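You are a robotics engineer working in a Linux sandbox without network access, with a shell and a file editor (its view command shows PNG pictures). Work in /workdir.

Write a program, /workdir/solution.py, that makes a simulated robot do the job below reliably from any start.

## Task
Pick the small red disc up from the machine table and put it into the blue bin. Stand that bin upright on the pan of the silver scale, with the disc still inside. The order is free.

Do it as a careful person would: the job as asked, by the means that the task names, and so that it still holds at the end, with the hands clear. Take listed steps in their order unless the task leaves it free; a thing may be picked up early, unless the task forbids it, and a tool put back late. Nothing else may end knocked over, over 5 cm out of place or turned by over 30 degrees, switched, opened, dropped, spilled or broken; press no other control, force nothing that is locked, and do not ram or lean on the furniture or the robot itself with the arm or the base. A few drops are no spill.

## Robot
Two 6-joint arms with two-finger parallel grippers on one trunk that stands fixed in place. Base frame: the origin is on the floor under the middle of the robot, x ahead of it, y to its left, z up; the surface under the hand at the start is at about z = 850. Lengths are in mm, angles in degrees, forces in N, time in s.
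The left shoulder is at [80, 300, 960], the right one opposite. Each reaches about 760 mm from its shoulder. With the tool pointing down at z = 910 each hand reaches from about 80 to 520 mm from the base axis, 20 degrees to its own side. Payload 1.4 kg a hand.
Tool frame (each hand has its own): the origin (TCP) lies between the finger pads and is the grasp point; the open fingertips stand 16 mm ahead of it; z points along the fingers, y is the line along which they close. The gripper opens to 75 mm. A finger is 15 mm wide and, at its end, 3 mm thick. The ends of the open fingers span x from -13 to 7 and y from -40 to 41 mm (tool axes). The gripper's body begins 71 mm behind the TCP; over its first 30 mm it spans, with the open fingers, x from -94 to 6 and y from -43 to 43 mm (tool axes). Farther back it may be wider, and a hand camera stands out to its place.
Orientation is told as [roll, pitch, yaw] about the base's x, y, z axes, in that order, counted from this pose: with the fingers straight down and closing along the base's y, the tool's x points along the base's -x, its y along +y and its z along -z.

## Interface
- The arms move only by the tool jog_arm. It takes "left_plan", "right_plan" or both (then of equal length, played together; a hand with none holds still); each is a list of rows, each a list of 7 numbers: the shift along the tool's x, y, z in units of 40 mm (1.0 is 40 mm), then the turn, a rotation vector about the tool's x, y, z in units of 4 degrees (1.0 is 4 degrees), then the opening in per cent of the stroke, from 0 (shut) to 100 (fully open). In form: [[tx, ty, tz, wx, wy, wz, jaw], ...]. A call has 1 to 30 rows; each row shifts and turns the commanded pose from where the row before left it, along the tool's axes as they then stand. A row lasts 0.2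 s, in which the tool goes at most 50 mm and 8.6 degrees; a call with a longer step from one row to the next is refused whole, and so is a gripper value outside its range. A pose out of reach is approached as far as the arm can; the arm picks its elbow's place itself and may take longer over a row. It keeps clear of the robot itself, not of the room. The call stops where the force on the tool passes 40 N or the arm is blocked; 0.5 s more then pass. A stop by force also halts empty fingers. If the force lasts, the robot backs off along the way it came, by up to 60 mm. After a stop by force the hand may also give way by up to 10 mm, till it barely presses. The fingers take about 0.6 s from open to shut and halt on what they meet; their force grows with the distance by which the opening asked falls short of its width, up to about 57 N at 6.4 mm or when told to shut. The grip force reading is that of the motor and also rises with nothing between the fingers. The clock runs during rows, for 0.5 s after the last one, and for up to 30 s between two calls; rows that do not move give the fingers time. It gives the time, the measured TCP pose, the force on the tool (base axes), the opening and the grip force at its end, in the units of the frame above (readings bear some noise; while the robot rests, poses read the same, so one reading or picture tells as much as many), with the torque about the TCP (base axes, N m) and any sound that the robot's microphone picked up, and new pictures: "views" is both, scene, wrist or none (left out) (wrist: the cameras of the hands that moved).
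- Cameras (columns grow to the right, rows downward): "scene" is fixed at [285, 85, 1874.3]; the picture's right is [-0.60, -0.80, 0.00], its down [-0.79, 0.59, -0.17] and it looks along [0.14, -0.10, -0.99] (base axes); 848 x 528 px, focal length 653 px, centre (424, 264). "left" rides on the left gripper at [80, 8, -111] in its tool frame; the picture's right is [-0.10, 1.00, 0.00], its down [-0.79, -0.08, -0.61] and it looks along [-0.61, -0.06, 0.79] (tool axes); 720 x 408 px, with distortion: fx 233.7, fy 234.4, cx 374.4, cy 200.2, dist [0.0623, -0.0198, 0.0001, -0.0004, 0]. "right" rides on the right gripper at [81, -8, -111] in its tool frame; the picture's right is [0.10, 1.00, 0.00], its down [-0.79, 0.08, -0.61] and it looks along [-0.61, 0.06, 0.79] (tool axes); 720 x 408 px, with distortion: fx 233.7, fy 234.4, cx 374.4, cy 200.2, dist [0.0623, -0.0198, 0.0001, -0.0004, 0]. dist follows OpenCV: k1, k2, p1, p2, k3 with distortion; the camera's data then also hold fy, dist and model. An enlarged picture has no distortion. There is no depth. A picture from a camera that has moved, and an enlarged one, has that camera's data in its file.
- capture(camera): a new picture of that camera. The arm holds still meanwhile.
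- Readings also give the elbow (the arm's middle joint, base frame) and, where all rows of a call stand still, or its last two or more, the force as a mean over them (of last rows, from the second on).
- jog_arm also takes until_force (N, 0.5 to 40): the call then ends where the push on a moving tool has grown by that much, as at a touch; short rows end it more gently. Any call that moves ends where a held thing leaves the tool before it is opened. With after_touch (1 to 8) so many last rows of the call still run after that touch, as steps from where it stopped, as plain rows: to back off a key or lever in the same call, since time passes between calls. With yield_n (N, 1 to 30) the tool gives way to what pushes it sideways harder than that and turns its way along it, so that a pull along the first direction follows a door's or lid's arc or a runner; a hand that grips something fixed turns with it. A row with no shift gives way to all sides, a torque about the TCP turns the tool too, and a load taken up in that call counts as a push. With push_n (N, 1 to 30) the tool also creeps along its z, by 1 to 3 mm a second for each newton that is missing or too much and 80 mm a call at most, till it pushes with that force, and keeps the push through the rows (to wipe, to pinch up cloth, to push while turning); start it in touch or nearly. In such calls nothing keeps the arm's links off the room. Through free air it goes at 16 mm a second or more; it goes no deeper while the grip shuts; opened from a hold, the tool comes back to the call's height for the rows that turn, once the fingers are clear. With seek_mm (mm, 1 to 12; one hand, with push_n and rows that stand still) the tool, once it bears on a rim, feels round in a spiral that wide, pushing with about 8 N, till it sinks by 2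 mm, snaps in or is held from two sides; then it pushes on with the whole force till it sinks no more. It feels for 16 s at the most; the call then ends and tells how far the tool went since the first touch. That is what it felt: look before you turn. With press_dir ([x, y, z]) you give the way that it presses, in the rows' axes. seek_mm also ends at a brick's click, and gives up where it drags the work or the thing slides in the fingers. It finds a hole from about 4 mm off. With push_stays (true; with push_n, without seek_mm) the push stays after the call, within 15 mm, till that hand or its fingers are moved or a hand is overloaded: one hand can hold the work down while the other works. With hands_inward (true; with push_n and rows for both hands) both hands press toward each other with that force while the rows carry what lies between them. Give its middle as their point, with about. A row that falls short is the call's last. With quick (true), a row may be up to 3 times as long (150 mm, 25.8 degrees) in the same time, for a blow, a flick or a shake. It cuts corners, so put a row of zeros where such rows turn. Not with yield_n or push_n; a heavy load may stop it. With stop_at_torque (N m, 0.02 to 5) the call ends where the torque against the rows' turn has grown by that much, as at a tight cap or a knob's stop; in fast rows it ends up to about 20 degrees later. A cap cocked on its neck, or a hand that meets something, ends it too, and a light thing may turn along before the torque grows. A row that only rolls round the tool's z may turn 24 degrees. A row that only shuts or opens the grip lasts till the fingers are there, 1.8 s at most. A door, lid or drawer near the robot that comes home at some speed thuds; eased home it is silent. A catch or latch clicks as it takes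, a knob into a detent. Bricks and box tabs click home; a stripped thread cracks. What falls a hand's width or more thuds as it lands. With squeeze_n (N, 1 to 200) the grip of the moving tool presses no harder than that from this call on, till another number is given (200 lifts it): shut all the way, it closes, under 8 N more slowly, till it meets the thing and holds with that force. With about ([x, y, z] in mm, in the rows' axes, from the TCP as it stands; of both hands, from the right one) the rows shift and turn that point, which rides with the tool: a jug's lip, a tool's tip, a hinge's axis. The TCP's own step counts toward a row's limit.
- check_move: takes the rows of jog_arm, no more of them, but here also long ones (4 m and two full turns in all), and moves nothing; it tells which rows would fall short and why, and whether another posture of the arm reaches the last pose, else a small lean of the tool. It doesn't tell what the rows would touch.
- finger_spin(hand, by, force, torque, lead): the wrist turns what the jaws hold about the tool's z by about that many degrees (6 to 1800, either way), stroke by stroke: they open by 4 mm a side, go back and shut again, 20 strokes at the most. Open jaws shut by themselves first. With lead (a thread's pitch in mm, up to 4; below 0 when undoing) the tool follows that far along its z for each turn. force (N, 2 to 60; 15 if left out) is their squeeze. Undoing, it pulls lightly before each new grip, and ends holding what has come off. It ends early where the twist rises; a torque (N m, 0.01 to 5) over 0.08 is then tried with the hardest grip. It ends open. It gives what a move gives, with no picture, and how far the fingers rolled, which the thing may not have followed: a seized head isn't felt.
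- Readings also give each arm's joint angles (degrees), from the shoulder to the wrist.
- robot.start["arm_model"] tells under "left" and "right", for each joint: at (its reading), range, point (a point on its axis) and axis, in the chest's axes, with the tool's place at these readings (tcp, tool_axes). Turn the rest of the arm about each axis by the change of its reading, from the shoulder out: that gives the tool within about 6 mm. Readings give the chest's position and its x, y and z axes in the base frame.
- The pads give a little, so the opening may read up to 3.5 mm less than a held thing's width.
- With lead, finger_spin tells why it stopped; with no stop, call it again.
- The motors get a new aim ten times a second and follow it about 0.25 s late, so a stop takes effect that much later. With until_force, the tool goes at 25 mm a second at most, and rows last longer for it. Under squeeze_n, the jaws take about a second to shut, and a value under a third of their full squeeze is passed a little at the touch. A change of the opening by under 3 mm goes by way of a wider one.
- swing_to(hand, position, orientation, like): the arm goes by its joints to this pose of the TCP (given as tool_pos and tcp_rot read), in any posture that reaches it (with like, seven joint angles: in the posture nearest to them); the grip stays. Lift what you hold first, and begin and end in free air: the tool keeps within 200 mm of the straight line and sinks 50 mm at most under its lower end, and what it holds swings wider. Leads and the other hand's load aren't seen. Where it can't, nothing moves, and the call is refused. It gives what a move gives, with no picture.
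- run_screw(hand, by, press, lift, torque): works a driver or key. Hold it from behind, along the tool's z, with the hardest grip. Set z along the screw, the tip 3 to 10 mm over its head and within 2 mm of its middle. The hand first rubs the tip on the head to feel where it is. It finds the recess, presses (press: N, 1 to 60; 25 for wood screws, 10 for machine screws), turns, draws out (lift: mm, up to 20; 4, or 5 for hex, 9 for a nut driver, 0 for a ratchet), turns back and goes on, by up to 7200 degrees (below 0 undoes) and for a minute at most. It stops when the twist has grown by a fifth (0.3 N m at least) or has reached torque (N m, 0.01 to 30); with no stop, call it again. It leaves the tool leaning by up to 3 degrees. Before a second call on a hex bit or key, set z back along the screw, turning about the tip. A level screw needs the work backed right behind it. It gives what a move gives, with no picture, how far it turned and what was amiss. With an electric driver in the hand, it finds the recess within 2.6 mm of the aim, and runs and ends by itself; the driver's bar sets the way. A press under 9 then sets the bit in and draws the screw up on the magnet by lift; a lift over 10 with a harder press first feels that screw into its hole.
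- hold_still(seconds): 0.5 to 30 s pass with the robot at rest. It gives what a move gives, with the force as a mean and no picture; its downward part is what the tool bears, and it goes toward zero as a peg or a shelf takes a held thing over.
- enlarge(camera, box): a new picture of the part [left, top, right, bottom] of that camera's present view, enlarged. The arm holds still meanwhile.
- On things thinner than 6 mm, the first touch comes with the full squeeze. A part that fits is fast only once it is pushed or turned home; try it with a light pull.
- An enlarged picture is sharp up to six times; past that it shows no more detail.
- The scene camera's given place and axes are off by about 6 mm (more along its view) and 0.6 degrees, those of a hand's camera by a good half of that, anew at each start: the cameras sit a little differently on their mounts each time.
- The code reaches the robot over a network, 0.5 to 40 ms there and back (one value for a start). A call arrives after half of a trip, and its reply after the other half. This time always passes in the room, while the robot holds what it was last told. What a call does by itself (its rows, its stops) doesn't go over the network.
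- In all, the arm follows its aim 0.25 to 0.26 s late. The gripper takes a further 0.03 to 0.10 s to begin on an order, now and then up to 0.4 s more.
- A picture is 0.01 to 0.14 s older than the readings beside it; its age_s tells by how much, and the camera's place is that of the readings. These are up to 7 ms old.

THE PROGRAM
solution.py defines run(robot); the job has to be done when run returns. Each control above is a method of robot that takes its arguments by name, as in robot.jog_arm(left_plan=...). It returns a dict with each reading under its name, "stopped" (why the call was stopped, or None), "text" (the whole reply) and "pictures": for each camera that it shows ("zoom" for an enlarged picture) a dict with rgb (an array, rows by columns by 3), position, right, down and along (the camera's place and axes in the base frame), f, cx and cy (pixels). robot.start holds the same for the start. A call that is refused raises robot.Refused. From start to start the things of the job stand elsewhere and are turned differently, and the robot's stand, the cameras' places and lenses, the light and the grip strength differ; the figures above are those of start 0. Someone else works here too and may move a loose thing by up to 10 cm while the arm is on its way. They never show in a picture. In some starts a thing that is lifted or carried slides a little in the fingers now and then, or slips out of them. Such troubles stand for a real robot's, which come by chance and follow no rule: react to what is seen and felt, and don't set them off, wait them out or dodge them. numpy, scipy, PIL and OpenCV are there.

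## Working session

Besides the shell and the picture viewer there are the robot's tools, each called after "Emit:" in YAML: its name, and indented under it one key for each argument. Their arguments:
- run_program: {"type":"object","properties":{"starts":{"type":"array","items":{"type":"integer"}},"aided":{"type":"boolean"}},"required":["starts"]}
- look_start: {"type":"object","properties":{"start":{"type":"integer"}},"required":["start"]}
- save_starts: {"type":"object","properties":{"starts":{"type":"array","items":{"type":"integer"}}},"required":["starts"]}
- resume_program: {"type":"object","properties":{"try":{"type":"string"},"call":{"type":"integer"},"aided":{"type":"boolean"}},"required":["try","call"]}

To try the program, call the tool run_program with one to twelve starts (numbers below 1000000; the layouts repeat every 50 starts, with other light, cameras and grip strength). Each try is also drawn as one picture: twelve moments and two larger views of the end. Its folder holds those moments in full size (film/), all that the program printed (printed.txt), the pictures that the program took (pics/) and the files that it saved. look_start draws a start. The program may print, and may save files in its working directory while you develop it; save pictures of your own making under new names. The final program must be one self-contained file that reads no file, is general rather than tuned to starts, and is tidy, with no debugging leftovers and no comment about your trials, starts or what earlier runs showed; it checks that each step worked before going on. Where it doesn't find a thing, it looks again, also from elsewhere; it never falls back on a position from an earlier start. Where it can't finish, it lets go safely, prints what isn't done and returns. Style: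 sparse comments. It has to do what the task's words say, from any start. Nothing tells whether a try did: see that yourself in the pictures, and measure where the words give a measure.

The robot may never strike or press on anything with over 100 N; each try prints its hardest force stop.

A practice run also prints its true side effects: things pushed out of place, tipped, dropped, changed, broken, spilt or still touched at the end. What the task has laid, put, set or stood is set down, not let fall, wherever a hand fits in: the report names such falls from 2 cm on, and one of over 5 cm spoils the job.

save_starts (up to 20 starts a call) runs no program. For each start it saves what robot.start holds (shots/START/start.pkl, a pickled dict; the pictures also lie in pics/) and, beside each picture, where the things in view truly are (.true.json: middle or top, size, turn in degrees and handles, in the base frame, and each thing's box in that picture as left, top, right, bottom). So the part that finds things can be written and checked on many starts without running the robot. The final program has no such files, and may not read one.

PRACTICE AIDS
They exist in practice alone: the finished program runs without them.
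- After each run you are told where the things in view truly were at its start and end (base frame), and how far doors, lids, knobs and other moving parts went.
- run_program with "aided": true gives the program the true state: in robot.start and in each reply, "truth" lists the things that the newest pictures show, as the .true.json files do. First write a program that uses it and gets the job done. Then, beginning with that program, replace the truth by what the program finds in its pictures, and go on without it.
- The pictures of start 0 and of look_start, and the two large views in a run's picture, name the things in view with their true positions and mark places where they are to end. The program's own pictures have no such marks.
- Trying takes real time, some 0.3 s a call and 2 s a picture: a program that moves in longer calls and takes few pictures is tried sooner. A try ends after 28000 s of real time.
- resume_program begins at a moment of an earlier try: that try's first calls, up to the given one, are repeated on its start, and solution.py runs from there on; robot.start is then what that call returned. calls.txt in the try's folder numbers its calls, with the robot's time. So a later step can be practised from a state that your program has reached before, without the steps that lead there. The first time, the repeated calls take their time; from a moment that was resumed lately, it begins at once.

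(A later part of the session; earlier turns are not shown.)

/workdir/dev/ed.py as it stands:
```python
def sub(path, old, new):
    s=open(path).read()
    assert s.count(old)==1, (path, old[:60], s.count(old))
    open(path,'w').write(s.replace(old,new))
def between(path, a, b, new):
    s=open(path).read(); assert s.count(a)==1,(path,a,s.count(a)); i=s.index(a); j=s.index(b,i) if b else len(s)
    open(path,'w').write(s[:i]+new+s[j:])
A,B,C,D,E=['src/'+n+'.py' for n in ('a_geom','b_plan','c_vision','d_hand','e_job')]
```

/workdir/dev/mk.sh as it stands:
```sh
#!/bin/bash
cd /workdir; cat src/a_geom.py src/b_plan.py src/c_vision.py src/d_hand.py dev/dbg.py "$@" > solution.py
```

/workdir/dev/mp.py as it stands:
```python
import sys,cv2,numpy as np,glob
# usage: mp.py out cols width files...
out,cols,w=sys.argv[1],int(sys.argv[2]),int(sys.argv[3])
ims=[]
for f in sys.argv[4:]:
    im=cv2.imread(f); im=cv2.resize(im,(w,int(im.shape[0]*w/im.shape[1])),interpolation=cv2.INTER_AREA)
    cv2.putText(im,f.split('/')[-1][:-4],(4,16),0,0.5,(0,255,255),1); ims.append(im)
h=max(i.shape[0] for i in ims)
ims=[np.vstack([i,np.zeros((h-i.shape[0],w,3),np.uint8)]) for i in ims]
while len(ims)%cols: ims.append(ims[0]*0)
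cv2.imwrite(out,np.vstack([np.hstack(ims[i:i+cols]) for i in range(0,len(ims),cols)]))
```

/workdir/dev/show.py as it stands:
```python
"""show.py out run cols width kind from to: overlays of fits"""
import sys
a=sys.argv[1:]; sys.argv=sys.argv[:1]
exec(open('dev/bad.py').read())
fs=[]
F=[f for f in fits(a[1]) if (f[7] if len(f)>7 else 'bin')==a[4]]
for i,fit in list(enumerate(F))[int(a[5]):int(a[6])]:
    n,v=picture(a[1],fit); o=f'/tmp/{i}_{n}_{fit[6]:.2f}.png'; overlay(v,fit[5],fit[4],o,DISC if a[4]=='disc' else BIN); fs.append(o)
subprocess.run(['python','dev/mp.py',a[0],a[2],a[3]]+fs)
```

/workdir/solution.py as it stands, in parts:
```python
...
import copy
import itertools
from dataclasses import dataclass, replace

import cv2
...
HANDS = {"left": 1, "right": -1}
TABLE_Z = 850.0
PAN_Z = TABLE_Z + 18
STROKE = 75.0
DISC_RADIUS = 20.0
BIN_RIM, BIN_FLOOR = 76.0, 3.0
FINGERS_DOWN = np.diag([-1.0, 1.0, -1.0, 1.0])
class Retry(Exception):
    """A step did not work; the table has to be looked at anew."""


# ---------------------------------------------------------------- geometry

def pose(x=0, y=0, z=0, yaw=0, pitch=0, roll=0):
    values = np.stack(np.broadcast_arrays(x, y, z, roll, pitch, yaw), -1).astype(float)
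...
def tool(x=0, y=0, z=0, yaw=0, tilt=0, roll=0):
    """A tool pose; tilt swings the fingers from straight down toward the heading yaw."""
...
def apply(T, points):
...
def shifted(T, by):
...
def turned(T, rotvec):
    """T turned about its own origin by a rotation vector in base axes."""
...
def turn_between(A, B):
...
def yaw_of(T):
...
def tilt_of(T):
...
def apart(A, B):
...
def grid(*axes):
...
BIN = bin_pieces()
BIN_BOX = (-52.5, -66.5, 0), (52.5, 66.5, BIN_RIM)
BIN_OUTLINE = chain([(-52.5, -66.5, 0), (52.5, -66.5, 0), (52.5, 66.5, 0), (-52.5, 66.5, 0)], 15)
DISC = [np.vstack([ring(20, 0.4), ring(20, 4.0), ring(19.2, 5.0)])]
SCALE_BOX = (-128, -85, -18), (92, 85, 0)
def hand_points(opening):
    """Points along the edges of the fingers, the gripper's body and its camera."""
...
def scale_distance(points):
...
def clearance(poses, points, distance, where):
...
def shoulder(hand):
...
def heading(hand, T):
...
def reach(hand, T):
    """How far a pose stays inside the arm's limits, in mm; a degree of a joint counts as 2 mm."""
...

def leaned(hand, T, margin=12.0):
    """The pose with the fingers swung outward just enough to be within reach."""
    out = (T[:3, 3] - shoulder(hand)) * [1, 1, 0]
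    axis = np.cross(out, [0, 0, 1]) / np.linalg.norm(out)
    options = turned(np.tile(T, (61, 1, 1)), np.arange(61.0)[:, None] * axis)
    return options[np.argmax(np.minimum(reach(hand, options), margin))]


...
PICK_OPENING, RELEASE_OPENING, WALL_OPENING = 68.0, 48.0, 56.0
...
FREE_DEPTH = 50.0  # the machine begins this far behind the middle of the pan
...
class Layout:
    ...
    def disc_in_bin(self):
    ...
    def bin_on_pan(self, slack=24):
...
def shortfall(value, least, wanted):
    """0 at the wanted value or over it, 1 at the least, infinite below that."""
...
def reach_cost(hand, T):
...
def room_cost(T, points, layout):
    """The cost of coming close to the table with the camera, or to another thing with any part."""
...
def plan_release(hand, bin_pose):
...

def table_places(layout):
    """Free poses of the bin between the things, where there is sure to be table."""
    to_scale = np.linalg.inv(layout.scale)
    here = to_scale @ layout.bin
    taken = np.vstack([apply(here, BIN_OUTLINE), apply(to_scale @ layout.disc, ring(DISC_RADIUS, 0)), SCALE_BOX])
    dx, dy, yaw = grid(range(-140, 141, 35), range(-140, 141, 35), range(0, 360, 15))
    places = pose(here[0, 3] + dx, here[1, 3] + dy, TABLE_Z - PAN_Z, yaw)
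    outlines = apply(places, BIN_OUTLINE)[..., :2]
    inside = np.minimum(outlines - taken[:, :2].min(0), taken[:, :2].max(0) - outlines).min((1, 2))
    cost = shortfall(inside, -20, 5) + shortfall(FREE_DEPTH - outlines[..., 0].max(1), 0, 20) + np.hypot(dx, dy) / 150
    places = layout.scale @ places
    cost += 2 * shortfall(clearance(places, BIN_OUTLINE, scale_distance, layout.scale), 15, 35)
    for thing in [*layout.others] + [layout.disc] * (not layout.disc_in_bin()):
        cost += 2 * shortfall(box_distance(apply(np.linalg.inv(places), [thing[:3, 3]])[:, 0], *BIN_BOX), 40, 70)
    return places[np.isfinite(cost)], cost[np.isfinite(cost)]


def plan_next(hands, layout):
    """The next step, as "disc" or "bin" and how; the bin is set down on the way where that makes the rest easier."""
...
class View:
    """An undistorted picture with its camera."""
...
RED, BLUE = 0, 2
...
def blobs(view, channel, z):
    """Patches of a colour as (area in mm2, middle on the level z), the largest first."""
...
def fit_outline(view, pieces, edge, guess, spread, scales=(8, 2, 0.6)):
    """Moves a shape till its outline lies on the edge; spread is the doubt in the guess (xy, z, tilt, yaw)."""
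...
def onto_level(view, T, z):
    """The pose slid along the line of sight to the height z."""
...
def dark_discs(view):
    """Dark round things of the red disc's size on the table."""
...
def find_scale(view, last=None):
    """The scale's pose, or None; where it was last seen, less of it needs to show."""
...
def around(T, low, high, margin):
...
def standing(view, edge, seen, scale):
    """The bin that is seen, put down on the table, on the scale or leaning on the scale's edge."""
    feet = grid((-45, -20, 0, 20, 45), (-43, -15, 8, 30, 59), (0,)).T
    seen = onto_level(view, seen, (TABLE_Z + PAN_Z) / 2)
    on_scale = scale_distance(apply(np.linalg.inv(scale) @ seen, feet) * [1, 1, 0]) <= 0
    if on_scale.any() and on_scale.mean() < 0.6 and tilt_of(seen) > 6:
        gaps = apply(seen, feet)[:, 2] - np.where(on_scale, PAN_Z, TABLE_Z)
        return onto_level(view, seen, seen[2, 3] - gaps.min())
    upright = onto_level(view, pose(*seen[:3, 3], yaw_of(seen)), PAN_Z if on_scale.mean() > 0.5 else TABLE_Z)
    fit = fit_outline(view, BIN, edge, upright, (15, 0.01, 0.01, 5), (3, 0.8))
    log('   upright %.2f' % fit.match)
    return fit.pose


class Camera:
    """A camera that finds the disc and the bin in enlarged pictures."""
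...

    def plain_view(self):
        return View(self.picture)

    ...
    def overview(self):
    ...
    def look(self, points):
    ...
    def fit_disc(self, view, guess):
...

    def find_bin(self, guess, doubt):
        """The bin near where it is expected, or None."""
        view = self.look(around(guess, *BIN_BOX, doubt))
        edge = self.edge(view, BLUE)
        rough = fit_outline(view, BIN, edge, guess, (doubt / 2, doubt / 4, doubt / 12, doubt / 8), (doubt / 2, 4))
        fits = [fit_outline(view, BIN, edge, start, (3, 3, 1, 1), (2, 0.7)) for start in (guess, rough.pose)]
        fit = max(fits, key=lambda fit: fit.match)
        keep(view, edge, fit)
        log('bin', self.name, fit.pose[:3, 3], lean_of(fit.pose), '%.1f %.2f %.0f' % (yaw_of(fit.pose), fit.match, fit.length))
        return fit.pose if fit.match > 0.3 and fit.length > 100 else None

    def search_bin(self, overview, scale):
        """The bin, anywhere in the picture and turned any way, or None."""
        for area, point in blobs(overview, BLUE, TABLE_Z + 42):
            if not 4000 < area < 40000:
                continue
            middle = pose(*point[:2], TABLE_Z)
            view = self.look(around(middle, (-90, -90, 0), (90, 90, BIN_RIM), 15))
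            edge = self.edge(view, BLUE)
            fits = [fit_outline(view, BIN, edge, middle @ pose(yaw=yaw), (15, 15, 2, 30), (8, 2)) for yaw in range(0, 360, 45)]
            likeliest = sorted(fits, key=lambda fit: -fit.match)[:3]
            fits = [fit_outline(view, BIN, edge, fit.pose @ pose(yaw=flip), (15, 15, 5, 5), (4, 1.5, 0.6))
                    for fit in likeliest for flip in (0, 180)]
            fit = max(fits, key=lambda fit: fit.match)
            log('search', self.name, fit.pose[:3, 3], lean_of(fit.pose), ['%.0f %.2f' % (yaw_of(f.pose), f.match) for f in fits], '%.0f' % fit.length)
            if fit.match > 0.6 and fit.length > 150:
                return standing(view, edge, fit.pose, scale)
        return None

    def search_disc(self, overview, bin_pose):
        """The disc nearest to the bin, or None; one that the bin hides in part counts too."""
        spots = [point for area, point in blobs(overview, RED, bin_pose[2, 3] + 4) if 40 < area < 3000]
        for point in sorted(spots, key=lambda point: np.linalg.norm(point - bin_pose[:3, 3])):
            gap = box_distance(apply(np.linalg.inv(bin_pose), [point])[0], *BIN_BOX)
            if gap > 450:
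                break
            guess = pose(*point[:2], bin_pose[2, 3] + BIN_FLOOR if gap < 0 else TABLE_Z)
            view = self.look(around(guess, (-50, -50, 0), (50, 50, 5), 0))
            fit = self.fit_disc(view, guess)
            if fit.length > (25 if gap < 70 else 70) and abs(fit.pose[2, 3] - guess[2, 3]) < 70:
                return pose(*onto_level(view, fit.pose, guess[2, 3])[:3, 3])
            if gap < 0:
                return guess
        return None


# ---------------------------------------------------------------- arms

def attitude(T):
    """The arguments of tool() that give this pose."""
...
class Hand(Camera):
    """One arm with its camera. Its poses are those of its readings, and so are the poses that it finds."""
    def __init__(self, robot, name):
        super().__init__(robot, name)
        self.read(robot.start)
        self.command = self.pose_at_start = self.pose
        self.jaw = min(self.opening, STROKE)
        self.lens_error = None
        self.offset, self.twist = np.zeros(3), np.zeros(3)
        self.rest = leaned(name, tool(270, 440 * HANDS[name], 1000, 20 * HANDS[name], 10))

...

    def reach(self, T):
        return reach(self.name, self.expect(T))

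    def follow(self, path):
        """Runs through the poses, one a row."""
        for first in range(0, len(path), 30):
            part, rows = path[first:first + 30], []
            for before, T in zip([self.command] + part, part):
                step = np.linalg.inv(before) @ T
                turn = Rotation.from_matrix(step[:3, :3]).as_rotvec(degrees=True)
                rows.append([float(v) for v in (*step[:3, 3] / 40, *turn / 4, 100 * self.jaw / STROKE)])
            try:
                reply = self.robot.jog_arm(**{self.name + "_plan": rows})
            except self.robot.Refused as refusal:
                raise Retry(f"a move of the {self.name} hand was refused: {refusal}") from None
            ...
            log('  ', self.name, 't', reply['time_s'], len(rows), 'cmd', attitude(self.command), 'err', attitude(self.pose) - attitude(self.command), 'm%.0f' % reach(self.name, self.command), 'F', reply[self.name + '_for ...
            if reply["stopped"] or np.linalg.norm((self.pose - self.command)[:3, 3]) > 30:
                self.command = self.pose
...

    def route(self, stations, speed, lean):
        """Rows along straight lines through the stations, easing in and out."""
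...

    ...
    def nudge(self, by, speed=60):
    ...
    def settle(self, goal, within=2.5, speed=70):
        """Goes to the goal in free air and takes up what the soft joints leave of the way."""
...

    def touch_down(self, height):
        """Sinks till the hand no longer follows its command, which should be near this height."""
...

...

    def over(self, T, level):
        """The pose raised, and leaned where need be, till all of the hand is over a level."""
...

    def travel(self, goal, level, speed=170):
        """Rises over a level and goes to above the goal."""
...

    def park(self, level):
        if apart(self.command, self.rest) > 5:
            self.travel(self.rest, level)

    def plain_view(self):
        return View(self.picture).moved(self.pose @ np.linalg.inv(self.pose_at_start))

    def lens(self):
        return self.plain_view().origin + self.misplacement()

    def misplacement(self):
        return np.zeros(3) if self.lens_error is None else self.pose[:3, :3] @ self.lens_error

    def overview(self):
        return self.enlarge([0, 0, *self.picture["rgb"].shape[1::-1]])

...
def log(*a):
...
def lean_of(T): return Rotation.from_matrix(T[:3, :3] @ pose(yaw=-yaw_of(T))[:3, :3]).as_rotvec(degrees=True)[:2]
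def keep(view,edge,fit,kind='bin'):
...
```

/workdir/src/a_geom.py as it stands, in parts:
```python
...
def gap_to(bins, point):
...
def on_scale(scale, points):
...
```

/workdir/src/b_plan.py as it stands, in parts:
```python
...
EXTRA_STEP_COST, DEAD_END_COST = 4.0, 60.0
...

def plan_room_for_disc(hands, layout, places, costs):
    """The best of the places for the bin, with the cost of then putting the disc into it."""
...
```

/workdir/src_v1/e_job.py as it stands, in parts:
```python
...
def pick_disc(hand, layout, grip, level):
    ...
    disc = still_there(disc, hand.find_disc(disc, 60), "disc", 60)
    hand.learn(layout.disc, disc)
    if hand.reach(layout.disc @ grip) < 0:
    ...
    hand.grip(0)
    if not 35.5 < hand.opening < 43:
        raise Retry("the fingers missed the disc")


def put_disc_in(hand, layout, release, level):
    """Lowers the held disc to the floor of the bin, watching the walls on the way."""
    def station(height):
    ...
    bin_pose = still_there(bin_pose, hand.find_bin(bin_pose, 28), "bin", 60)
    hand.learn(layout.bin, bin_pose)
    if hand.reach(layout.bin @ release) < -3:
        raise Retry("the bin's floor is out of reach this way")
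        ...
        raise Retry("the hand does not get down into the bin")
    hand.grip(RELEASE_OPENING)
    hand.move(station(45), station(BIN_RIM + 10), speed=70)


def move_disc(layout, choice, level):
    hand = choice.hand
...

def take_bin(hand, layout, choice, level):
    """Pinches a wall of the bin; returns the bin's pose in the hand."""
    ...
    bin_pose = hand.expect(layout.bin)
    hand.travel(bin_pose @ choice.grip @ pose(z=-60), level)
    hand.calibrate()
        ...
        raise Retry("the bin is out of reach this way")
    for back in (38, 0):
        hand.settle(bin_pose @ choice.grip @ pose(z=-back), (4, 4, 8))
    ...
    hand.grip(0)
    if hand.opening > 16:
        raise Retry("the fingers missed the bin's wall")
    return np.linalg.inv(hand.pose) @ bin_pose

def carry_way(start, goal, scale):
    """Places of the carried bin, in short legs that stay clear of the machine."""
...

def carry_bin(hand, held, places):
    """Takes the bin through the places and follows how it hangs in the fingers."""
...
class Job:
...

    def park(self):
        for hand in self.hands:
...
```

```bash
cd /workdir; python - <<'X'
exec(open('dev/ed.py').read())
sub(A,'import itertools\n','import itertools\nfrom contextlib import suppress\n')
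sub(A,'''def leaned(hand, T, margin=12.0):''','''def leaned(hand, T, margin=12.0, most=60):''')
sub(A,'''turned(np.tile(T, (61, 1, 1)), np.arange(61.0)[:, None] * axis)''','''turned(np.tile(T, (most + 1, 1, 1)), np.arange(most + 1)[:, None] * axis)''')

between(B,'def table_places(','def plan_room_for_disc(','''def off_table_cost(layout, outlines):
    """The cost of lying outside the stretch of table that the things stand on, or close to the machine."""
    to_scale = np.linalg.inv(layout.scale)
    taken = np.vstack([apply(to_scale @ layout.bin, BIN_OUTLINE), apply(to_scale @ layout.disc, DISC[0]), SCALE_BOX])[:, :2]
    outlines = apply(to_scale, outlines)[..., :2]
    inside = np.minimum(outlines - taken.min(0), taken.max(0) - outlines).min((1, 2))
    return shortfall(inside, -20, 5) + shortfall(FREE_DEPTH - outlines[..., 0].max(1), 0, 20)


def table_places(layout):
    """Free poses of the bin on the table near where it stands."""
    dx, dy, yaw = grid(range(-140, 141, 35), range(-140, 141, 35), range(0, 360, 15))
    places = pose(*layout.bin[:2, 3], TABLE_Z, yaw_of(layout.scale)) @ pose(dx, dy, 0, yaw)
    cost = off_table_cost(layout, apply(places, BIN_OUTLINE)) + np.hypot(dx, dy) / 150
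    cost += 2 * shortfall(clearance(places, BIN_OUTLINE, scale_distance, layout.scale), 15, 35)
    for thing in [*layout.others] + [layout.disc] * (not layout.disc_in_bin()):
        cost += 2 * shortfall(gap_to(places, thing[:3, 3]), 40, 70)
    return places[np.isfinite(cost)], cost[np.isfinite(cost)]


def plan_put_back(hand, layout, grip):
    """The pose of the hand that lays the disc down on a free spot near where it came from."""
    dx, dy = grid(range(-140, 141, 20), range(-140, 141, 20))
    spots = shifted(layout.disc, np.stack([dx, dy, 0 * dx], 1))
    costs = [off_table_cost(layout, apply(spots, DISC[0])), reach_cost(hand, spots @ grip)]
    costs += [room_cost(shifted(spots @ grip, [0, 0, up]), hand_points(PICK_OPENING), layout) for up in (0, 40)]
    return spots[np.argmin(np.minimum(costs, DEAD_END_COST).sum(0) + np.hypot(dx, dy) / 100)] @ grip


''')

sub(D,'''    on_scale = scale_distance(apply(np.linalg.inv(scale) @ seen, feet) * [1, 1, 0]) <= 0
    if on_scale.any() and on_scale.mean() < 0.6 and tilt_of(seen) > 6:
        gaps = apply(seen, feet)[:, 2] - np.where(on_scale, PAN_Z, TABLE_Z)
''','''    raised = on_scale(scale, apply(seen, feet))
    if raised.any() and raised.mean() < 0.6 and tilt_of(seen) > 6:
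        gaps = apply(seen, feet)[:, 2] - np.where(raised, PAN_Z, TABLE_Z)
''')
sub(D,'PAN_Z if on_scale.mean() > 0.5 else TABLE_Z','PAN_Z if raised.mean() > 0.5 else TABLE_Z')
between(D,'    def find_bin(','    def search_bin(','''    def find_bin(self, guess, doubt, others=()):
        """The bin near where it is expected, or else near one of the other poses, or None."""
        view = self.look(around(guess, *BIN_BOX, doubt))
        edge = self.edge(view, BLUE)
        fits = [fit_outline(view, BIN, edge, guess, (3, 3, 1, 1), (2, 0.7))]
        for start in (guess, *others):
            rough = fit_outline(view, BIN, edge, start, (doubt / 2, doubt / 4, doubt / 12, doubt / 8), (doubt / 2, 4))
            fits.append(fit_outline(view, BIN, edge, rough.pose, (3, 3, 1, 1), (2, 0.7)))
            if fits[-1].match > 0.82:
                break
        fit = max(fits, key=lambda fit: fit.match)
        keep(view, edge, fit)
        log('bin', self.name, fit.pose[:3, 3], lean_of(fit.pose), '%.1f %.2f %.0f' % (yaw_of(fit.pose), fit.match, fit.length), len(fits))
        return fit.pose if fit.match > 0.42 and fit.length > 100 else None

''')
between(D,'    def search_disc(','# ---------------------------------------------------------------- arms','''    def search_disc(self, overview, bin_pose, scale):
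        """The disc nearest to the bin, or None; one that the bin hides in part counts too."""
        spots = [point for area, point in blobs(overview, RED, bin_pose[2, 3] + 4) if 40 < area < 3000]
        for point in sorted(spots, key=lambda point: np.linalg.norm(point - bin_pose[:3, 3])):
            gap = gap_to(bin_pose, point)
            if gap > 450:
                break
            ground = PAN_Z if on_scale(scale, [point])[0] else TABLE_Z
            guess = pose(*point[:2], bin_pose[2, 3] + BIN_FLOOR if gap < 0 else ground)
            view = self.look(around(guess, (-50, -50, 0), (50, 50, 5), 0))
            fit = self.fit_disc(view, guess)
            if fit.length > (25 if gap < 70 else 70) and abs(fit.pose[2, 3] - guess[2, 3]) < 70:
                return pose(*onto_level(view, fit.pose, guess[2, 3])[:2, 3], guess[2, 3])
            if gap < 0:
                return guess
        return None


''')
between(D,'        self.offset, self.twist = np.zeros(3), np.zeros(3)','    def reach(self, T):','''        self.error = self.last_error = np.zeros((2, 3))  # shift and turn of the readings against the scene camera
        self.adrift = False  # whether the arm's aim may differ from self.command
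        self.failures = []
        self.rest = leaned(name, tool(270, 440 * HANDS[name], 1000, 20 * HANDS[name], 10))

    def read(self, reply):
        roll, pitch, yaw = reply[self.name + "_tcp_rot"]
        self.pose = tool(*reply[self.name + "_tool_pos"], yaw, -pitch, roll)
        self.opening = reply[self.name + "_opening"]

    def expect(self, T):
        """Where this arm's readings will find what the scene camera shows at T."""
        return shifted(turned(T, self.error[1]), self.error[0])

    def learn(self, surveyed, seen, name):
        """Takes the difference for the arm's error, if it is small or shows for the second time."""
        error = np.array([(seen - surveyed)[:3, 3], turn_between(surveyed, seen)])
        usual = (np.linalg.norm(error - self.error, axis=1) < (30, 10)).all()
        repeated = (np.linalg.norm(error - self.last_error, axis=1) < (10, 4)).all()
        self.last_error = error
        log('   offset', *error)
        if not (usual or repeated):
            raise Retry(f"the {name} is no longer where it was")
        self.error = error

''')
between(D,'            if reply["stopped"] or np.linalg','    def route(','''            self.check(reply)

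    def check(self, reply):
        lost = self.jaw == 0 and not self.holds()
        if lost:
            self.jaw = 5.0
        if "out of reach" in reply["text"]:
            self.command, self.adrift = shifted(self.pose, (self.command - self.pose)[:3, 3]), True
        if reply["stopped"] or np.linalg.norm((self.pose - self.command)[:3, 3]) > 30:
            self.command, self.adrift = self.pose, True
            raise Retry(f"the {self.name} hand was stopped: {reply['stopped'] or 'it fell short'}")
        if lost:
            raise Retry(f"the {self.name} hand holds nothing")

''')
between(D,'    def touch_down(','    def over(','''    def touch_down(self, height, beyond=25):
        """Sinks till the hand no longer follows its command, which should be near this height."""
        self.nudge([0, 0, min(height - self.command[2, 3], 0)], speed=40)
        while self.pose[2, 3] > height - beyond:
            lag = (self.pose - self.command)[2, 3]
            if lag > (11 if self.pose[2, 3] < height + 7 else 18):
                return
            self.nudge([0, 0, -5])
        raise Retry("there is nothing to set down on")

    def grip(self, opening):
        self.jaw = opening
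        self.follow([self.command] * 4)

    def holds(self):
        return self.jaw == 0 and self.opening > 1

    def let_go(self, opening):
        """Opens the fingers, but only once what they hold stands on something."""
        if self.holds():
            with suppress(Retry):
                self.touch_down(self.pose[2, 3], self.pose[2, 3] - TABLE_Z + 20)
            self.grip(opening)

''')
between(D,'    def park(','    def plain_view(self):\n        return View(self.picture).moved','''    def park(self, level):
        if apart(self.command, self.rest) > 5:
            self.travel(self.rest, level)
        if self.adrift:
            x, y, z, yaw, tilt, roll = attitude(self.rest).tolist()
            with suppress(self.robot.Refused):
                self.read(self.robot.swing_to(hand=self.name, position=[x, y, z], orientation=[roll, -tilt, yaw]))
                self.command, self.adrift = self.rest, False
                log('   SWING', attitude(self.pose) - attitude(self.command))

    def lookouts(self):
        """Poses from which the camera looks over the table."""
        return [pose(*shoulder(self.name), yaw * HANDS[self.name]) @ tool(340, 0, 90, 0, 10) for yaw in (-40, -5)]

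''')

sub(E,'hand.learn(layout.disc, disc)','hand.learn(layout.disc, disc, "disc")')
sub(E,'''    if not 35.5 < hand.opening < 43:
        raise Retry("the fingers missed the disc")
''','''    if not 35.5 < hand.opening < 43:
        hand.grip(PICK_OPENING)
        raise Retry("the fingers missed the disc")
    hand.nudge([0, 0, 30])
''')
sub(E,'''    hand.learn(layout.bin, bin_pose)
    if hand.reach(layout.bin @ release)''','''    hand.learn(layout.bin, bin_pose, "bin")
    if hand.reach(layout.bin @ release)''')
sub(E,'''    hand.grip(RELEASE_OPENING)
    hand.move(station(45)''','''    hand.grip(RELEASE_OPENING)
    layout.disc = layout.bin @ pose(z=BIN_FLOOR)
    hand.move(station(45)''')
between(E,'def move_disc(','def take_bin(','''def move_disc(scene, layout, choice, level):
    """Takes the disc to the bin, also to one that has been moved meanwhile; failing that, lays it down again."""
    hand, release = choice.hand, choice.goal
    pick_disc(hand, layout, choice.grip, level)
    aside = max(layout.disc, pose(*layout.scale[:3, 3]), key=lambda T: T[1, 3] * HANDS[hand.name])
    for _ in range(3):
        try:
            return put_disc_in(hand, layout, release, level)
        except Retry as trouble:
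            if not hand.holds():
                raise
            print(f"Looking again: {trouble}.")
            log('RETRY with disc', trouble)
        hand.travel(aside @ tool(yaw=heading(hand.name, aside), tilt=15), level)
        seen = scene.search_bin(scene.overview(), layout.scale)
        layout.bin = layout.bin if seen is None else seen
        way_in = plan_release(hand, layout.bin)
        if not np.isfinite(way_in.cost):
            break
        release = way_in.grip
    spot = hand.expect(plan_put_back(hand, layout, choice.grip))
    hand.travel(spot, level)
    hand.move(shifted(spot, [0, 0, 20]), speed=80, lean=True)
    hand.touch_down(spot[2, 3])
    hand.grip(PICK_OPENING)
    raise Retry(f"the {hand.name} hand can't bring the disc into the bin")


''')
sub(E,'choice.grip @ pose(z=-60), level)','choice.grip @ pose(z=-70), level)')
sub(E,'''    hand.learn(layout.bin, bin_pose)
''','''    hand.learn(layout.bin, bin_pose, "bin")
''')
sub(E,'for back in (38, 0):','for back in (45, 0):')
sub(E,'''    if hand.opening > 16:
''','''    if hand.opening > 16:
        hand.grip(WALL_OPENING)
''')
between(E,'def carry_bin(',None,'''class Carry:
    """The bin in a hand; the hand's camera follows how it hangs in the fingers."""

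    def __init__(self, hand, held):
        self.hand, self.held, self.passed = hand, held, []

    def tool_pose(self, place):
        return leaned(self.hand.name, self.hand.expect(place) @ np.linalg.inv(self.held), 1, 8)

    def watch(self):
        tcp = self.hand.pose
        hinge = np.cross([0, 0, 1], tcp[:3, 1]) * np.sign(self.held[1, 3])
        sagged = [shifted(turned(tcp, angle * hinge), [0, 0, -8]) @ self.held for angle in (10, 20, 32)]
        seen = self.hand.find_bin(tcp @ self.held, 20, sagged)
        if seen is None:
            seen = self.hand.find_bin(tcp @ self.held, 45, sagged)
        if seen is None:
            raise Retry("the bin has slipped")
        log('   HELD change', (np.linalg.inv(tcp @ self.held) @ seen)[:3, 3], turn_between(tcp @ self.held, seen))
        self.held = np.linalg.inv(tcp) @ seen

    def to(self, place):
        """Brings the bin to the place, and levels it there if it has slid."""
        self.passed.append(place)
        for _ in range(3):
            goal = self.tool_pose(place)
            self.hand.settle(goal, (8, 8, 6), speed=90)
            self.watch()
            if np.linalg.norm(turn_between(goal, self.tool_pose(place))) < 6:
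                break

    def back(self):
        self.hand.move(*[self.tool_pose(place) for place in self.passed[::-1]], speed=90)

    def set_down(self, place):
        self.hand.settle(self.tool_pose(shifted(place, [0, 0, 18])), (3, 3, 7))
        self.hand.touch_down(self.tool_pose(place)[2, 3])
        log('   SET', (self.hand.pose - self.tool_pose(place))[:3, 3])
        self.hand.grip(WALL_OPENING)


def move_bin(scene, layout, choice, level):
    hand = choice.hand
    carry = Carry(hand, take_bin(hand, layout, choice, level))
    try:
        for place in carry_way(layout.bin, choice.goal, layout.scale):
            carry.to(place)
        scale = find_scale(scene.overview(), layout.scale)
        if scale is not None and apart(scale, layout.scale) > 12:
            raise Retry("the scale is no longer where it was")
        carry.set_down(choice.goal)
    except Retry:
        if hand.holds():
            carry.back()
            carry.set_down(layout.bin)
        raise
    finally:
        hand.let_go(WALL_OPENING)
        hand.move(leaned(hand.name, hand.command @ pose(z=-60), 2, 10), speed=70)


# ---------------------------------------------------------------- the job

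class Job:
    def __init__(self, robot):
        self.scene = Camera(robot, "scene")
        self.hands = [Hand(robot, name) for name in HANDS]
        self.layout = Layout()

    def level(self):
        """The height over which a hand clears the bin."""
        return (PAN_Z if self.layout.bin is None else self.layout.bin[2, 3]) + BIN_RIM + 30

    def park(self):
        for hand in self.hands:
            hand.let_go(RELEASE_OPENING)
            hand.park(self.level())

    def cameras(self):
        """The scene camera first; then it and a hand's camera, with that hand at other places."""
        yield self.scene
        for hand in self.hands:
            for lookout in hand.lookouts():
                hand.travel(lookout, self.level())
                yield from (self.scene, hand)
            hand.park(self.level())

    def survey(self):
        self.park()
        last, found = self.layout, Layout()
        for camera in self.cameras():
            view = camera.overview()
            if found.scale is None:
                found.scale, found.others = find_scale(view, last.scale), dark_discs(view)
            if found.scale is None:
                continue
            seen = found.bin if camera is self.scene and found.bin is not None else camera.search_bin(view, found.scale)
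            if seen is None:
                continue
            found.bin = seen if found.bin is None else found.bin
            disc = camera.search_disc(view, seen, found.scale)
            if disc is not None:
                found.disc = pose(*(found.bin @ np.linalg.inv(seen) @ disc)[:2, 3], disc[2, 3])
                break
        self.park()
        if found.bin is not None and found.disc is None and last.disc is not None and last.disc_in_bin():
            found.disc = found.bin @ pose(z=BIN_FLOOR)  # it lies nowhere else, so a wall of the bin hides it
        for name in ("scale", "bin", "disc"):
            if getattr(found, name) is None:
                raise GiveUp(f"the {name} is nowhere to be seen")
        log('SURVEY bin', found.bin[:3, 3], '%.1f %.1f' % (yaw_of(found.bin), tilt_of(found.bin)), 'disc', found.disc[:3, 3], [o[:2, 3] for o in found.others], 'off pan %.1f' % apart(found.bin, found.scale))
        self.layout = found

    def step(self):
        layout = self.layout
        move, choice = plan_next(self.hands, layout)
        if not np.isfinite(choice.cost):
            raise GiveUp(f"no hand has a way to move the {move}")
        if move == "bin" and choice.goal[2, 3] == layout.bin[2, 3] == PAN_Z and layout.disc_in_bin():
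            if apart(choice.goal, layout.scale) > apart(layout.bin, layout.scale) - 5 and tilt_of(layout.bin) < 6:
                raise GiveUp("no hand reaches nearer to the middle of the pan")
        log('STEP', move, choice.hand.name, '%.1f' % choice.cost, attitude((layout.bin if move == 'bin' else layout.disc) @ choice.grip))
        try:
            (move_disc if move == "disc" else move_bin)(self.scene, layout, choice, self.level())
        except Retry:
            choice.hand.failures.append(choice.hand.command)
            raise

    def run(self):
        for steps_left in range(MOST_STEPS, -1, -1):
            try:
                self.survey()
                if self.layout.disc_in_bin() and self.layout.bin_on_pan():
                    return
                if steps_left:
                    self.step()
            except Retry as trouble:
                print(f"Looking again: {trouble}.")
                log('RETRY', trouble)
        raise GiveUp("too many steps have failed")

    def open_items(self):
        known = self.layout.bin is not None
        items = {"the disc is not in the bin": known and self.layout.disc_in_bin(),
                 "the bin is not in the middle of the pan": known and self.layout.bin_on_pan()}
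        return [item for item, done in items.items() if not done]


def run(robot):
    job = Job(robot)
    try:
        job.run()
        print("Done: the bin stands on the pan of the scale with the disc inside.")
    except GiveUp as reason:
        for _ in range(3):
            with suppress(Retry):
                job.park()
        print(f"Not done, as {reason}. When last seen: {'; '.join(job.open_items())}.")
''')
sub(A,'''    """A step did not work; the table has to be looked at anew."""
''','''    """A step did not work; the table has to be looked at anew."""


class GiveUp(Exception):
    """The job can't be finished."""
''')
sub(A,'STROKE = 75.0\n','STROKE = 75.0\nMOST_STEPS = 16\n')
X
dev/mk.sh src/e_job.py; python -m pyflakes solution.py 2>&1 | head; python -c "exec(open('solution.py').read())"
```

```text
python3.13: No module named pyflakes
```

Emit:
resume_program:
  try: "012_start7"
  call: 73
  aided: true

```text
start 7: the program crashed; ended at 116 s after 0 calls; force stops 0; side effects: none; picture: runs/015_start7/film.png
truly, at the start (base frame, mm): red disc middle [582.0, 238.0, 852.0], turned 82.0 degrees; blue bin middle [510.0, 73.0, 889.0], turned -103.0 degrees; parts scale pan top [657.0, -160.0, 868.0], turned -90.0 degrees; parts scale tare button middle [553.0, -215.0, 869.0], slid to -0.0 (shut 0.0, open 2.0); black disc middle [599.0, 320.0, 852.0], turned -90.0 degrees; parts scale middle [639.0, -160.0, 859.0], turned -90.0 degrees; first cupboard door middle [359.0, 281.0, 470.0], turned to 0.0 degrees (shut 0.0, open 110.0); top machine drawer middle [479.0, -695.0, 692.0], slid to 0.0 (shut 0.0, open 360.0)
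truly, at the end (base frame, mm): red disc middle [554.0, -14.0, 861.0], turned 3.0 degrees; blue bin middle [567.0, -31.0, 899.0], turned -95.0 degrees; parts scale pan top [657.0, -160.0, 868.0], turned -90.0 degrees; parts scale tare button middle [553.0, -215.0, 869.0], slid to -0.0 (shut 0.0, open 2.0); parts scale middle [639.0, -160.0, 859.0], turned -90.0 degrees; black disc middle [599.0, 320.0, 852.0], turned -90.0 degrees; bin drawer middle [919.0, 0.0, 884.0], slid to 0.0 (shut 0.0, open 170.0)
truly, parts that move: parts scale tare button slides from 0 (shut) to 2 (open) mm: -0 at the start, -0 to -0 on the way, -0 at the end; first cupboard door turns from 0 (shut) to 110 (open) degrees: 0 at the start, 0 to 0 on the way, 0 at the end; top machine drawer slides from 0 (shut) to 360 (open) mm: 0 at the start, 0 to 0 on the way, 0 at the end; bin drawer slides from 0 (shut) to 170 (open) mm: 0 at the start, 0 to 0 on the way, 0 at the end
Traceback (most recent call last):
  File "solution.py", line 1347, in run
    job = Job(robot)
  File "solution.py", line 1263, in __init__
    self.scene = Camera(robot, "scene")
                 ~~~~~~^^^^^^^^^^^^^^^^
  File "solution.py", line 748, in __init__
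    self.picture = robot.start["pictures"][name]
                   ~~~~~~~~~~~~~~~~~~~~~~~^^^^^^
KeyError: 'scene'
```

```bash
cd /workdir; cat > dev/shim.py <<'E'

_run=run
def run(robot):
    for n in ('scene','left','right'):
        if n not in robot.start.get('pictures',{}):
            r=robot.capture(camera=n); robot.start.setdefault('pictures',{})[n]=r['pictures'][n]
    _run(robot)
E
dev/mk.sh src/e_job.py dev/shim.py
```

```text
(no output)
```

Emit:
resume_program:
  try: "012_start7"
  call: 73
  aided: true

```text
start 7: the program ran to its end; ended at 187 s after 48 calls; force stops 0; side effects: none; picture: runs/016_start7/film.png
truly, at the start (base frame, mm): red disc middle [582.0, 238.0, 852.0], turned 82.0 degrees; blue bin middle [510.0, 73.0, 889.0], turned -103.0 degrees; parts scale pan top [657.0, -160.0, 868.0], turned -90.0 degrees; parts scale tare button middle [553.0, -215.0, 869.0], slid to -0.0 (shut 0.0, open 2.0); black disc middle [599.0, 320.0, 852.0], turned -90.0 degrees; parts scale middle [639.0, -160.0, 859.0], turned -90.0 degrees; first cupboard door middle [359.0, 281.0, 470.0], turned to 0.0 degrees (shut 0.0, open 110.0); top machine drawer middle [479.0, -695.0, 692.0], slid to 0.0 (shut 0.0, open 360.0)
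truly, at the end (base frame, mm): red disc middle [644.0, -132.0, 873.0], turned 7.0 degrees; blue bin middle [659.0, -155.0, 907.0], turned -90.0 degrees; parts scale pan top [657.0, -160.0, 868.0], turned -90.0 degrees; black disc middle [599.0, 320.0, 852.0], turned -90.0 degrees; parts scale tare button middle [553.0, -215.0, 869.0], slid to -0.0 (shut 0.0, open 2.0)
truly, parts that move: parts scale tare button slides from 0 (shut) to 2 (open) mm: -0 at the start, -0 to -0 on the way, -0 at the end; first cupboard door turns from 0 (shut) to 110 (open) degrees: 0 at the start, 0 to 0 on the way, 0 at the end; top machine drawer slides from 0 (shut) to 360 (open) mm: 0 at the start, 0 to 0 on the way, 0 at the end; bin drawer slides from 0 (shut) to 170 (open) mm: 0 at the start, 0 to 0 on the way, 0 at the end
Done: the bin stands on the pan of the scale with the disc inside.
```

```bash
cd /workdir; cut -c1-200 runs/016_start7/log.txt; python dev/show.py /tmp/a.png 016_start7 3 560 bin 0 9
```

```text
   right t 119.4 15 cmd [ 270.0 -440.0 1000.0  -20.0   10.0   -0.0] err [-4.8  1.9  3.2 -0.5  0.1 -0.1] m33 F [-3.8, 3.7, -3.8] op 55.8 0.0  
scale [('0.52', array([ 655.4, -167.2,   -0.6]))]
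search scene [564.3 -44.8 871.8] [-11.6   0.2] ['-96 0.95', '85 0.55', '-96 0.95', '85 0.55', '85 0.55', '-96 0.96'] 357
disc scene [557.6 -18.2 846.1] [-10.9  -0.7   0.0] 1.00 109
SURVEY bin [567.4 -43.5 859.8] -96.1 11.6 disc [553.5 -20.5 862.8] [array([601.3, 312.8])] off pan 151.8
STEP bin right 0.7 [562.6 -78.6 924.1   5.6  44.9 -16.4]
   right t 131.2 15 cmd [513.5 -63.6 989.7   5.6  44.9 -16.4] err [-4.8 -4.0  5.9 -0.6 -0.2  0.2] m52 F [1.4, 1.2, 1.2] op 55.8 0.0  
bin right [569.3 -29.3 870.9] [-10.1  -2.2] -95.7 0.79 350 2
   offset [ 1.9 14.3 11.2] [ 1.5 -2.3  0.8]
   right t 133.2 4 cmd [529.6 -57.6 963.7   5.1  47.3 -14.5] err [-3.1  1.0 11.7 -1.1  0.7  0.7] m63 F [-4.7, -2.5, 0.1] op 55.8 0.0  
   right t 134.1 2 cmd [532.4 -58.6 953.1   5.1  47.3 -14.5] err [-4.0  1.0 11.3 -1.1  0.7  0.6] m66 F [-5.8, -3.6, -0.1] op 55.8 0.0  
lens right [-0.5 -0.5 -0.0]
bin right [569.2 -32.2 870.1] [-10.1  -1.8] -96.1 0.86 371 2
   right t 136.1 4 cmd [562.5 -68.9 933.4   4.7  46.9 -14.6] err [-5.9 -0.1  7.6 -0.5  0.2  0.1] m57 F [-7.8, -4.6, -1.4] op 55.8 0.0  
   right t 137.0 2 cmd [567.7 -68.8 926.6   4.7  46.9 -14.6] err [-6.9 -2.0  7.2 -0.5 -0.2 -0.2] m55 F [-6.6, -3.6, -0.8] op 55.8 0.1  
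bin right [568.6 -32.7 869.8] [-10.3  -2.1] -96.1 0.68 349 2
   TAKE miss 1.9 [ 1.7 -0.5  0.4]
   right t 139.2 4 cmd [567.7 -68.8 926.6   4.7  46.9 -14.6] err [-3.8  0.0  9.1 -0.9  0.7  0.5] m55 F [-3.8, -1.8, 0.3] op 8.6 55.8  
   right t 141.2 7 cmd [565.1 -78.1 960.3  -8.3  47.2   3.3] err [-6.6 -0.3 -6.9  1.5 -1.3 -2.2] m69 F [9.4, 6.2, 0.6] op 9.8 56.5  
   right t 142.1 2 cmd [571.0 -77.8 966.5  -8.3  47.2   3.3] err [-6.4 -0.8  0.6  0.5 -0.3 -1.0] m61 F [-5.0, -3.1, -2.0] op 9.8 56.3  
   right t 143.0 2 cmd [571.4 -77.3 960.4  -8.3  47.2   3.3] err [-5.8 -1.2  6.8  0.3 -0.1 -0.8] m63 F [-1.3, 0.8, 0.9] op 9.8 55.7  
   right t 143.9 2 cmd [570.9 -76.9 954.2  -8.3  47.2   3.3] err [-5.8 -1.5  6.9  0.3 -0.2 -0.9] m66 F [0.9, 0.7, 0.5] op 9.8 56.1  
bin right [570.0 -50.3 887.7] [-15.4  -1.2] -96.7 0.79 266 5
   HELD change [ 20.2   2.2 -15.4] [-16.3   0.6  -1.0]
   right t 149.3 8 cmd [564.3 -77.5 965.1 -23.4  43.2  25.8] err [-6.4 -1.9 -8.0  1.6 -1.0 -2.7] m94 F [8.8, 6.1, 0.3] op 9.5 56.3  
   right t 150.2 2 cmd [570.0 -75.9 972.4 -23.4  43.2  25.8] err [-6.8 -1.7 -1.7  0.8 -0.3 -1.6] m86 F [-3.6, -1.0, -3.2] op 9.5 56.0  
bin right [567.7 -30.3 907.8] [ 0.8 -1.7] -95.8 0.71 278 5
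   HELD change [-0.1  0.0 -0.1] [ 0.2 -0.2 -0.2]
   right t 154.4 5 cmd [ 598.5 -139.2  965.5  -20.2   43.3   25.3] err [-9.5 -2.0  1.1 -0.1 -0.7 -1.1] m83 F [-4.9, -1.4, -2.1] op 9.5 56.3  
   right t 155.3 2 cmd [ 607.0 -137.3  964.5  -20.2   43.3   25.3] err [-7.5 -1.3  1.5 -0.2 -0.5 -0.6] m76 F [-7.1, -1.1, -2.9] op 9.5 55.9  
bin right [602.3 -90.8 904.5] [ 1.2 -1.7] -93.2 0.73 286 5
   HELD change [0.0 0.4 1.0] [-0.0 -0.0 -0.0]
   right t 159.1 5 cmd [ 632.2 -200.8  964.5  -17.4   43.3   25.3] err [-6.6 -0.6  2.3 -0.3 -0.4 -0.9] m62 F [-12.5, -0.1, -3.6] op 9.5 55.8  
bin right [ 626.0 -154.0  904.7] [ 1.1 -1.7] -90.8 0.76 287 5
   HELD change [ 0.2 -0.4 -0.4] [ 0.1  0.0 -0.1]
   right t 162.8 3 cmd [ 657.1 -200.7  965.0  -17.2   43.4   25.1] err [-7.2 -1.0  4.1 -0.3 -0.5 -0.7] m39 F [-14.7, -0.5, -4.1] op 9.5 56.7  
   right t 163.7 2 cmd [ 663.6 -199.8  961.4  -17.2   43.4   25.1] err [-6.7 -1.8  2.9 -0.3 -0.6 -0.8] m35 F [-7.9, -0.3, -3.3] op 9.5 56.0  
bin right [ 657.0 -154.1  902.2] [ 1.2 -1.7] -90.9 0.84 289 2
   HELD change [-0.2 -0.1  0.0] [ 0.1 -0.1 -0.1]
scale [('0.28', array([ 655.5, -166.0,   -0.6]))]
   right t 166.0 2 cmd [ 657.4 -200.8  959.1  -16.9   43.3   24.9] err [ -7.5  -1.8 -13.7   0.1  -2.4  -1.6] m41 F [8.1, 0.5, -0.7] op 9.5 56.2  
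   right t 167.1 3 cmd [ 664.2 -199.2  971.4  -16.9   43.3   24.9] err [-6.2 -1.6  7.3 -0.5  0.3 -0.3] m30 F [-0.7, -0.3, 0.6] op 9.5 55.8  
   right t 168.2 3 cmd [ 663.7 -199.2  953.7  -16.9   43.3   24.9] err [-6.8 -2.3  5.2 -0.3 -0.4 -0.7] m37 F [2.1, 0.8, 2.2] op 9.5 55.7  
   right t 169.3 3 cmd [ 663.7 -199.2  941.1  -16.9   43.3   24.9] err [-7.2 -1.9  3.8 -0.2 -0.6 -0.8] m42 F [2.1, 0.8, 1.9] op 9.5 56.1  
   right t 170.3 2 cmd [ 663.7 -199.2  936.1  -16.9   43.3   24.9] err [-6.1 -1.8  6.1 -0.3 -0.3 -0.6] m44 F [1.2, -0.4, 1.0] op 9.5 55.8  
   right t 171.2 2 cmd [ 663.7 -199.2  931.1  -16.9   43.3   24.9] err [-4.7 -1.7  9.1 -0.5  0.1 -0.3] m45 F [2.2, 0.1, 2.0] op 9.5 56.3  
   right t 172.1 2 cmd [ 663.7 -199.2  926.1  -16.9   43.3   24.9] err [-2.3 -1.2 13.8 -0.8  0.8  0.2] m47 F [5.2, -0.1, 2.8] op 9.4 56.3  
   SET [ 4.0  0.4 -1.2]
   right t 174.3 4 cmd [ 663.7 -199.2  926.1  -16.9   43.3   24.9] err [-2.4 -0.7 14.3 -0.8  0.9  0.2] m47 F [1.3, 0.0, 0.1] op 56.4 0.2  
   right t 176.0 6 cmd [ 620.7 -212.6  965.7  -16.9   43.3   24.9] err [-2.3  0.3 -0.5 -0.7 -0.3 -0.0] m72 F [6.5, 1.1, 0.9] op 56.4 0.2  
   right t 179.6 15 cmd [ 270.0 -440.0 1000.0  -20.0   10.0   -0.0] err [-3.6  0.9  3.2 -0.5  0.1  0.3] m33 F [-0.8, 1.4, -2.4] op 56.4 0.0  
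scale [('0.47', array([ 655.7, -167.3,  359.3])), ('0.47', array([ 655.6, -166.8,   -0.9]))]
search scene [ 653.3 -161.3  881.8] [-0.1 -0.4] ['-90 0.98', '89 0.55', '-90 0.98', '89 0.55', '-90 0.98', '89 0.55'] 399
   upright 0.51
disc scene [ 645.2 -138.4  863.2] [-0.4  0.2 -0.0] 1.00 112
SURVEY bin [ 657.5 -161.6  868.0] -90.6 0.0 disc [ 642.6 -138.6  871.0] [array([601.3, 312.8])] off pan 5.5
```

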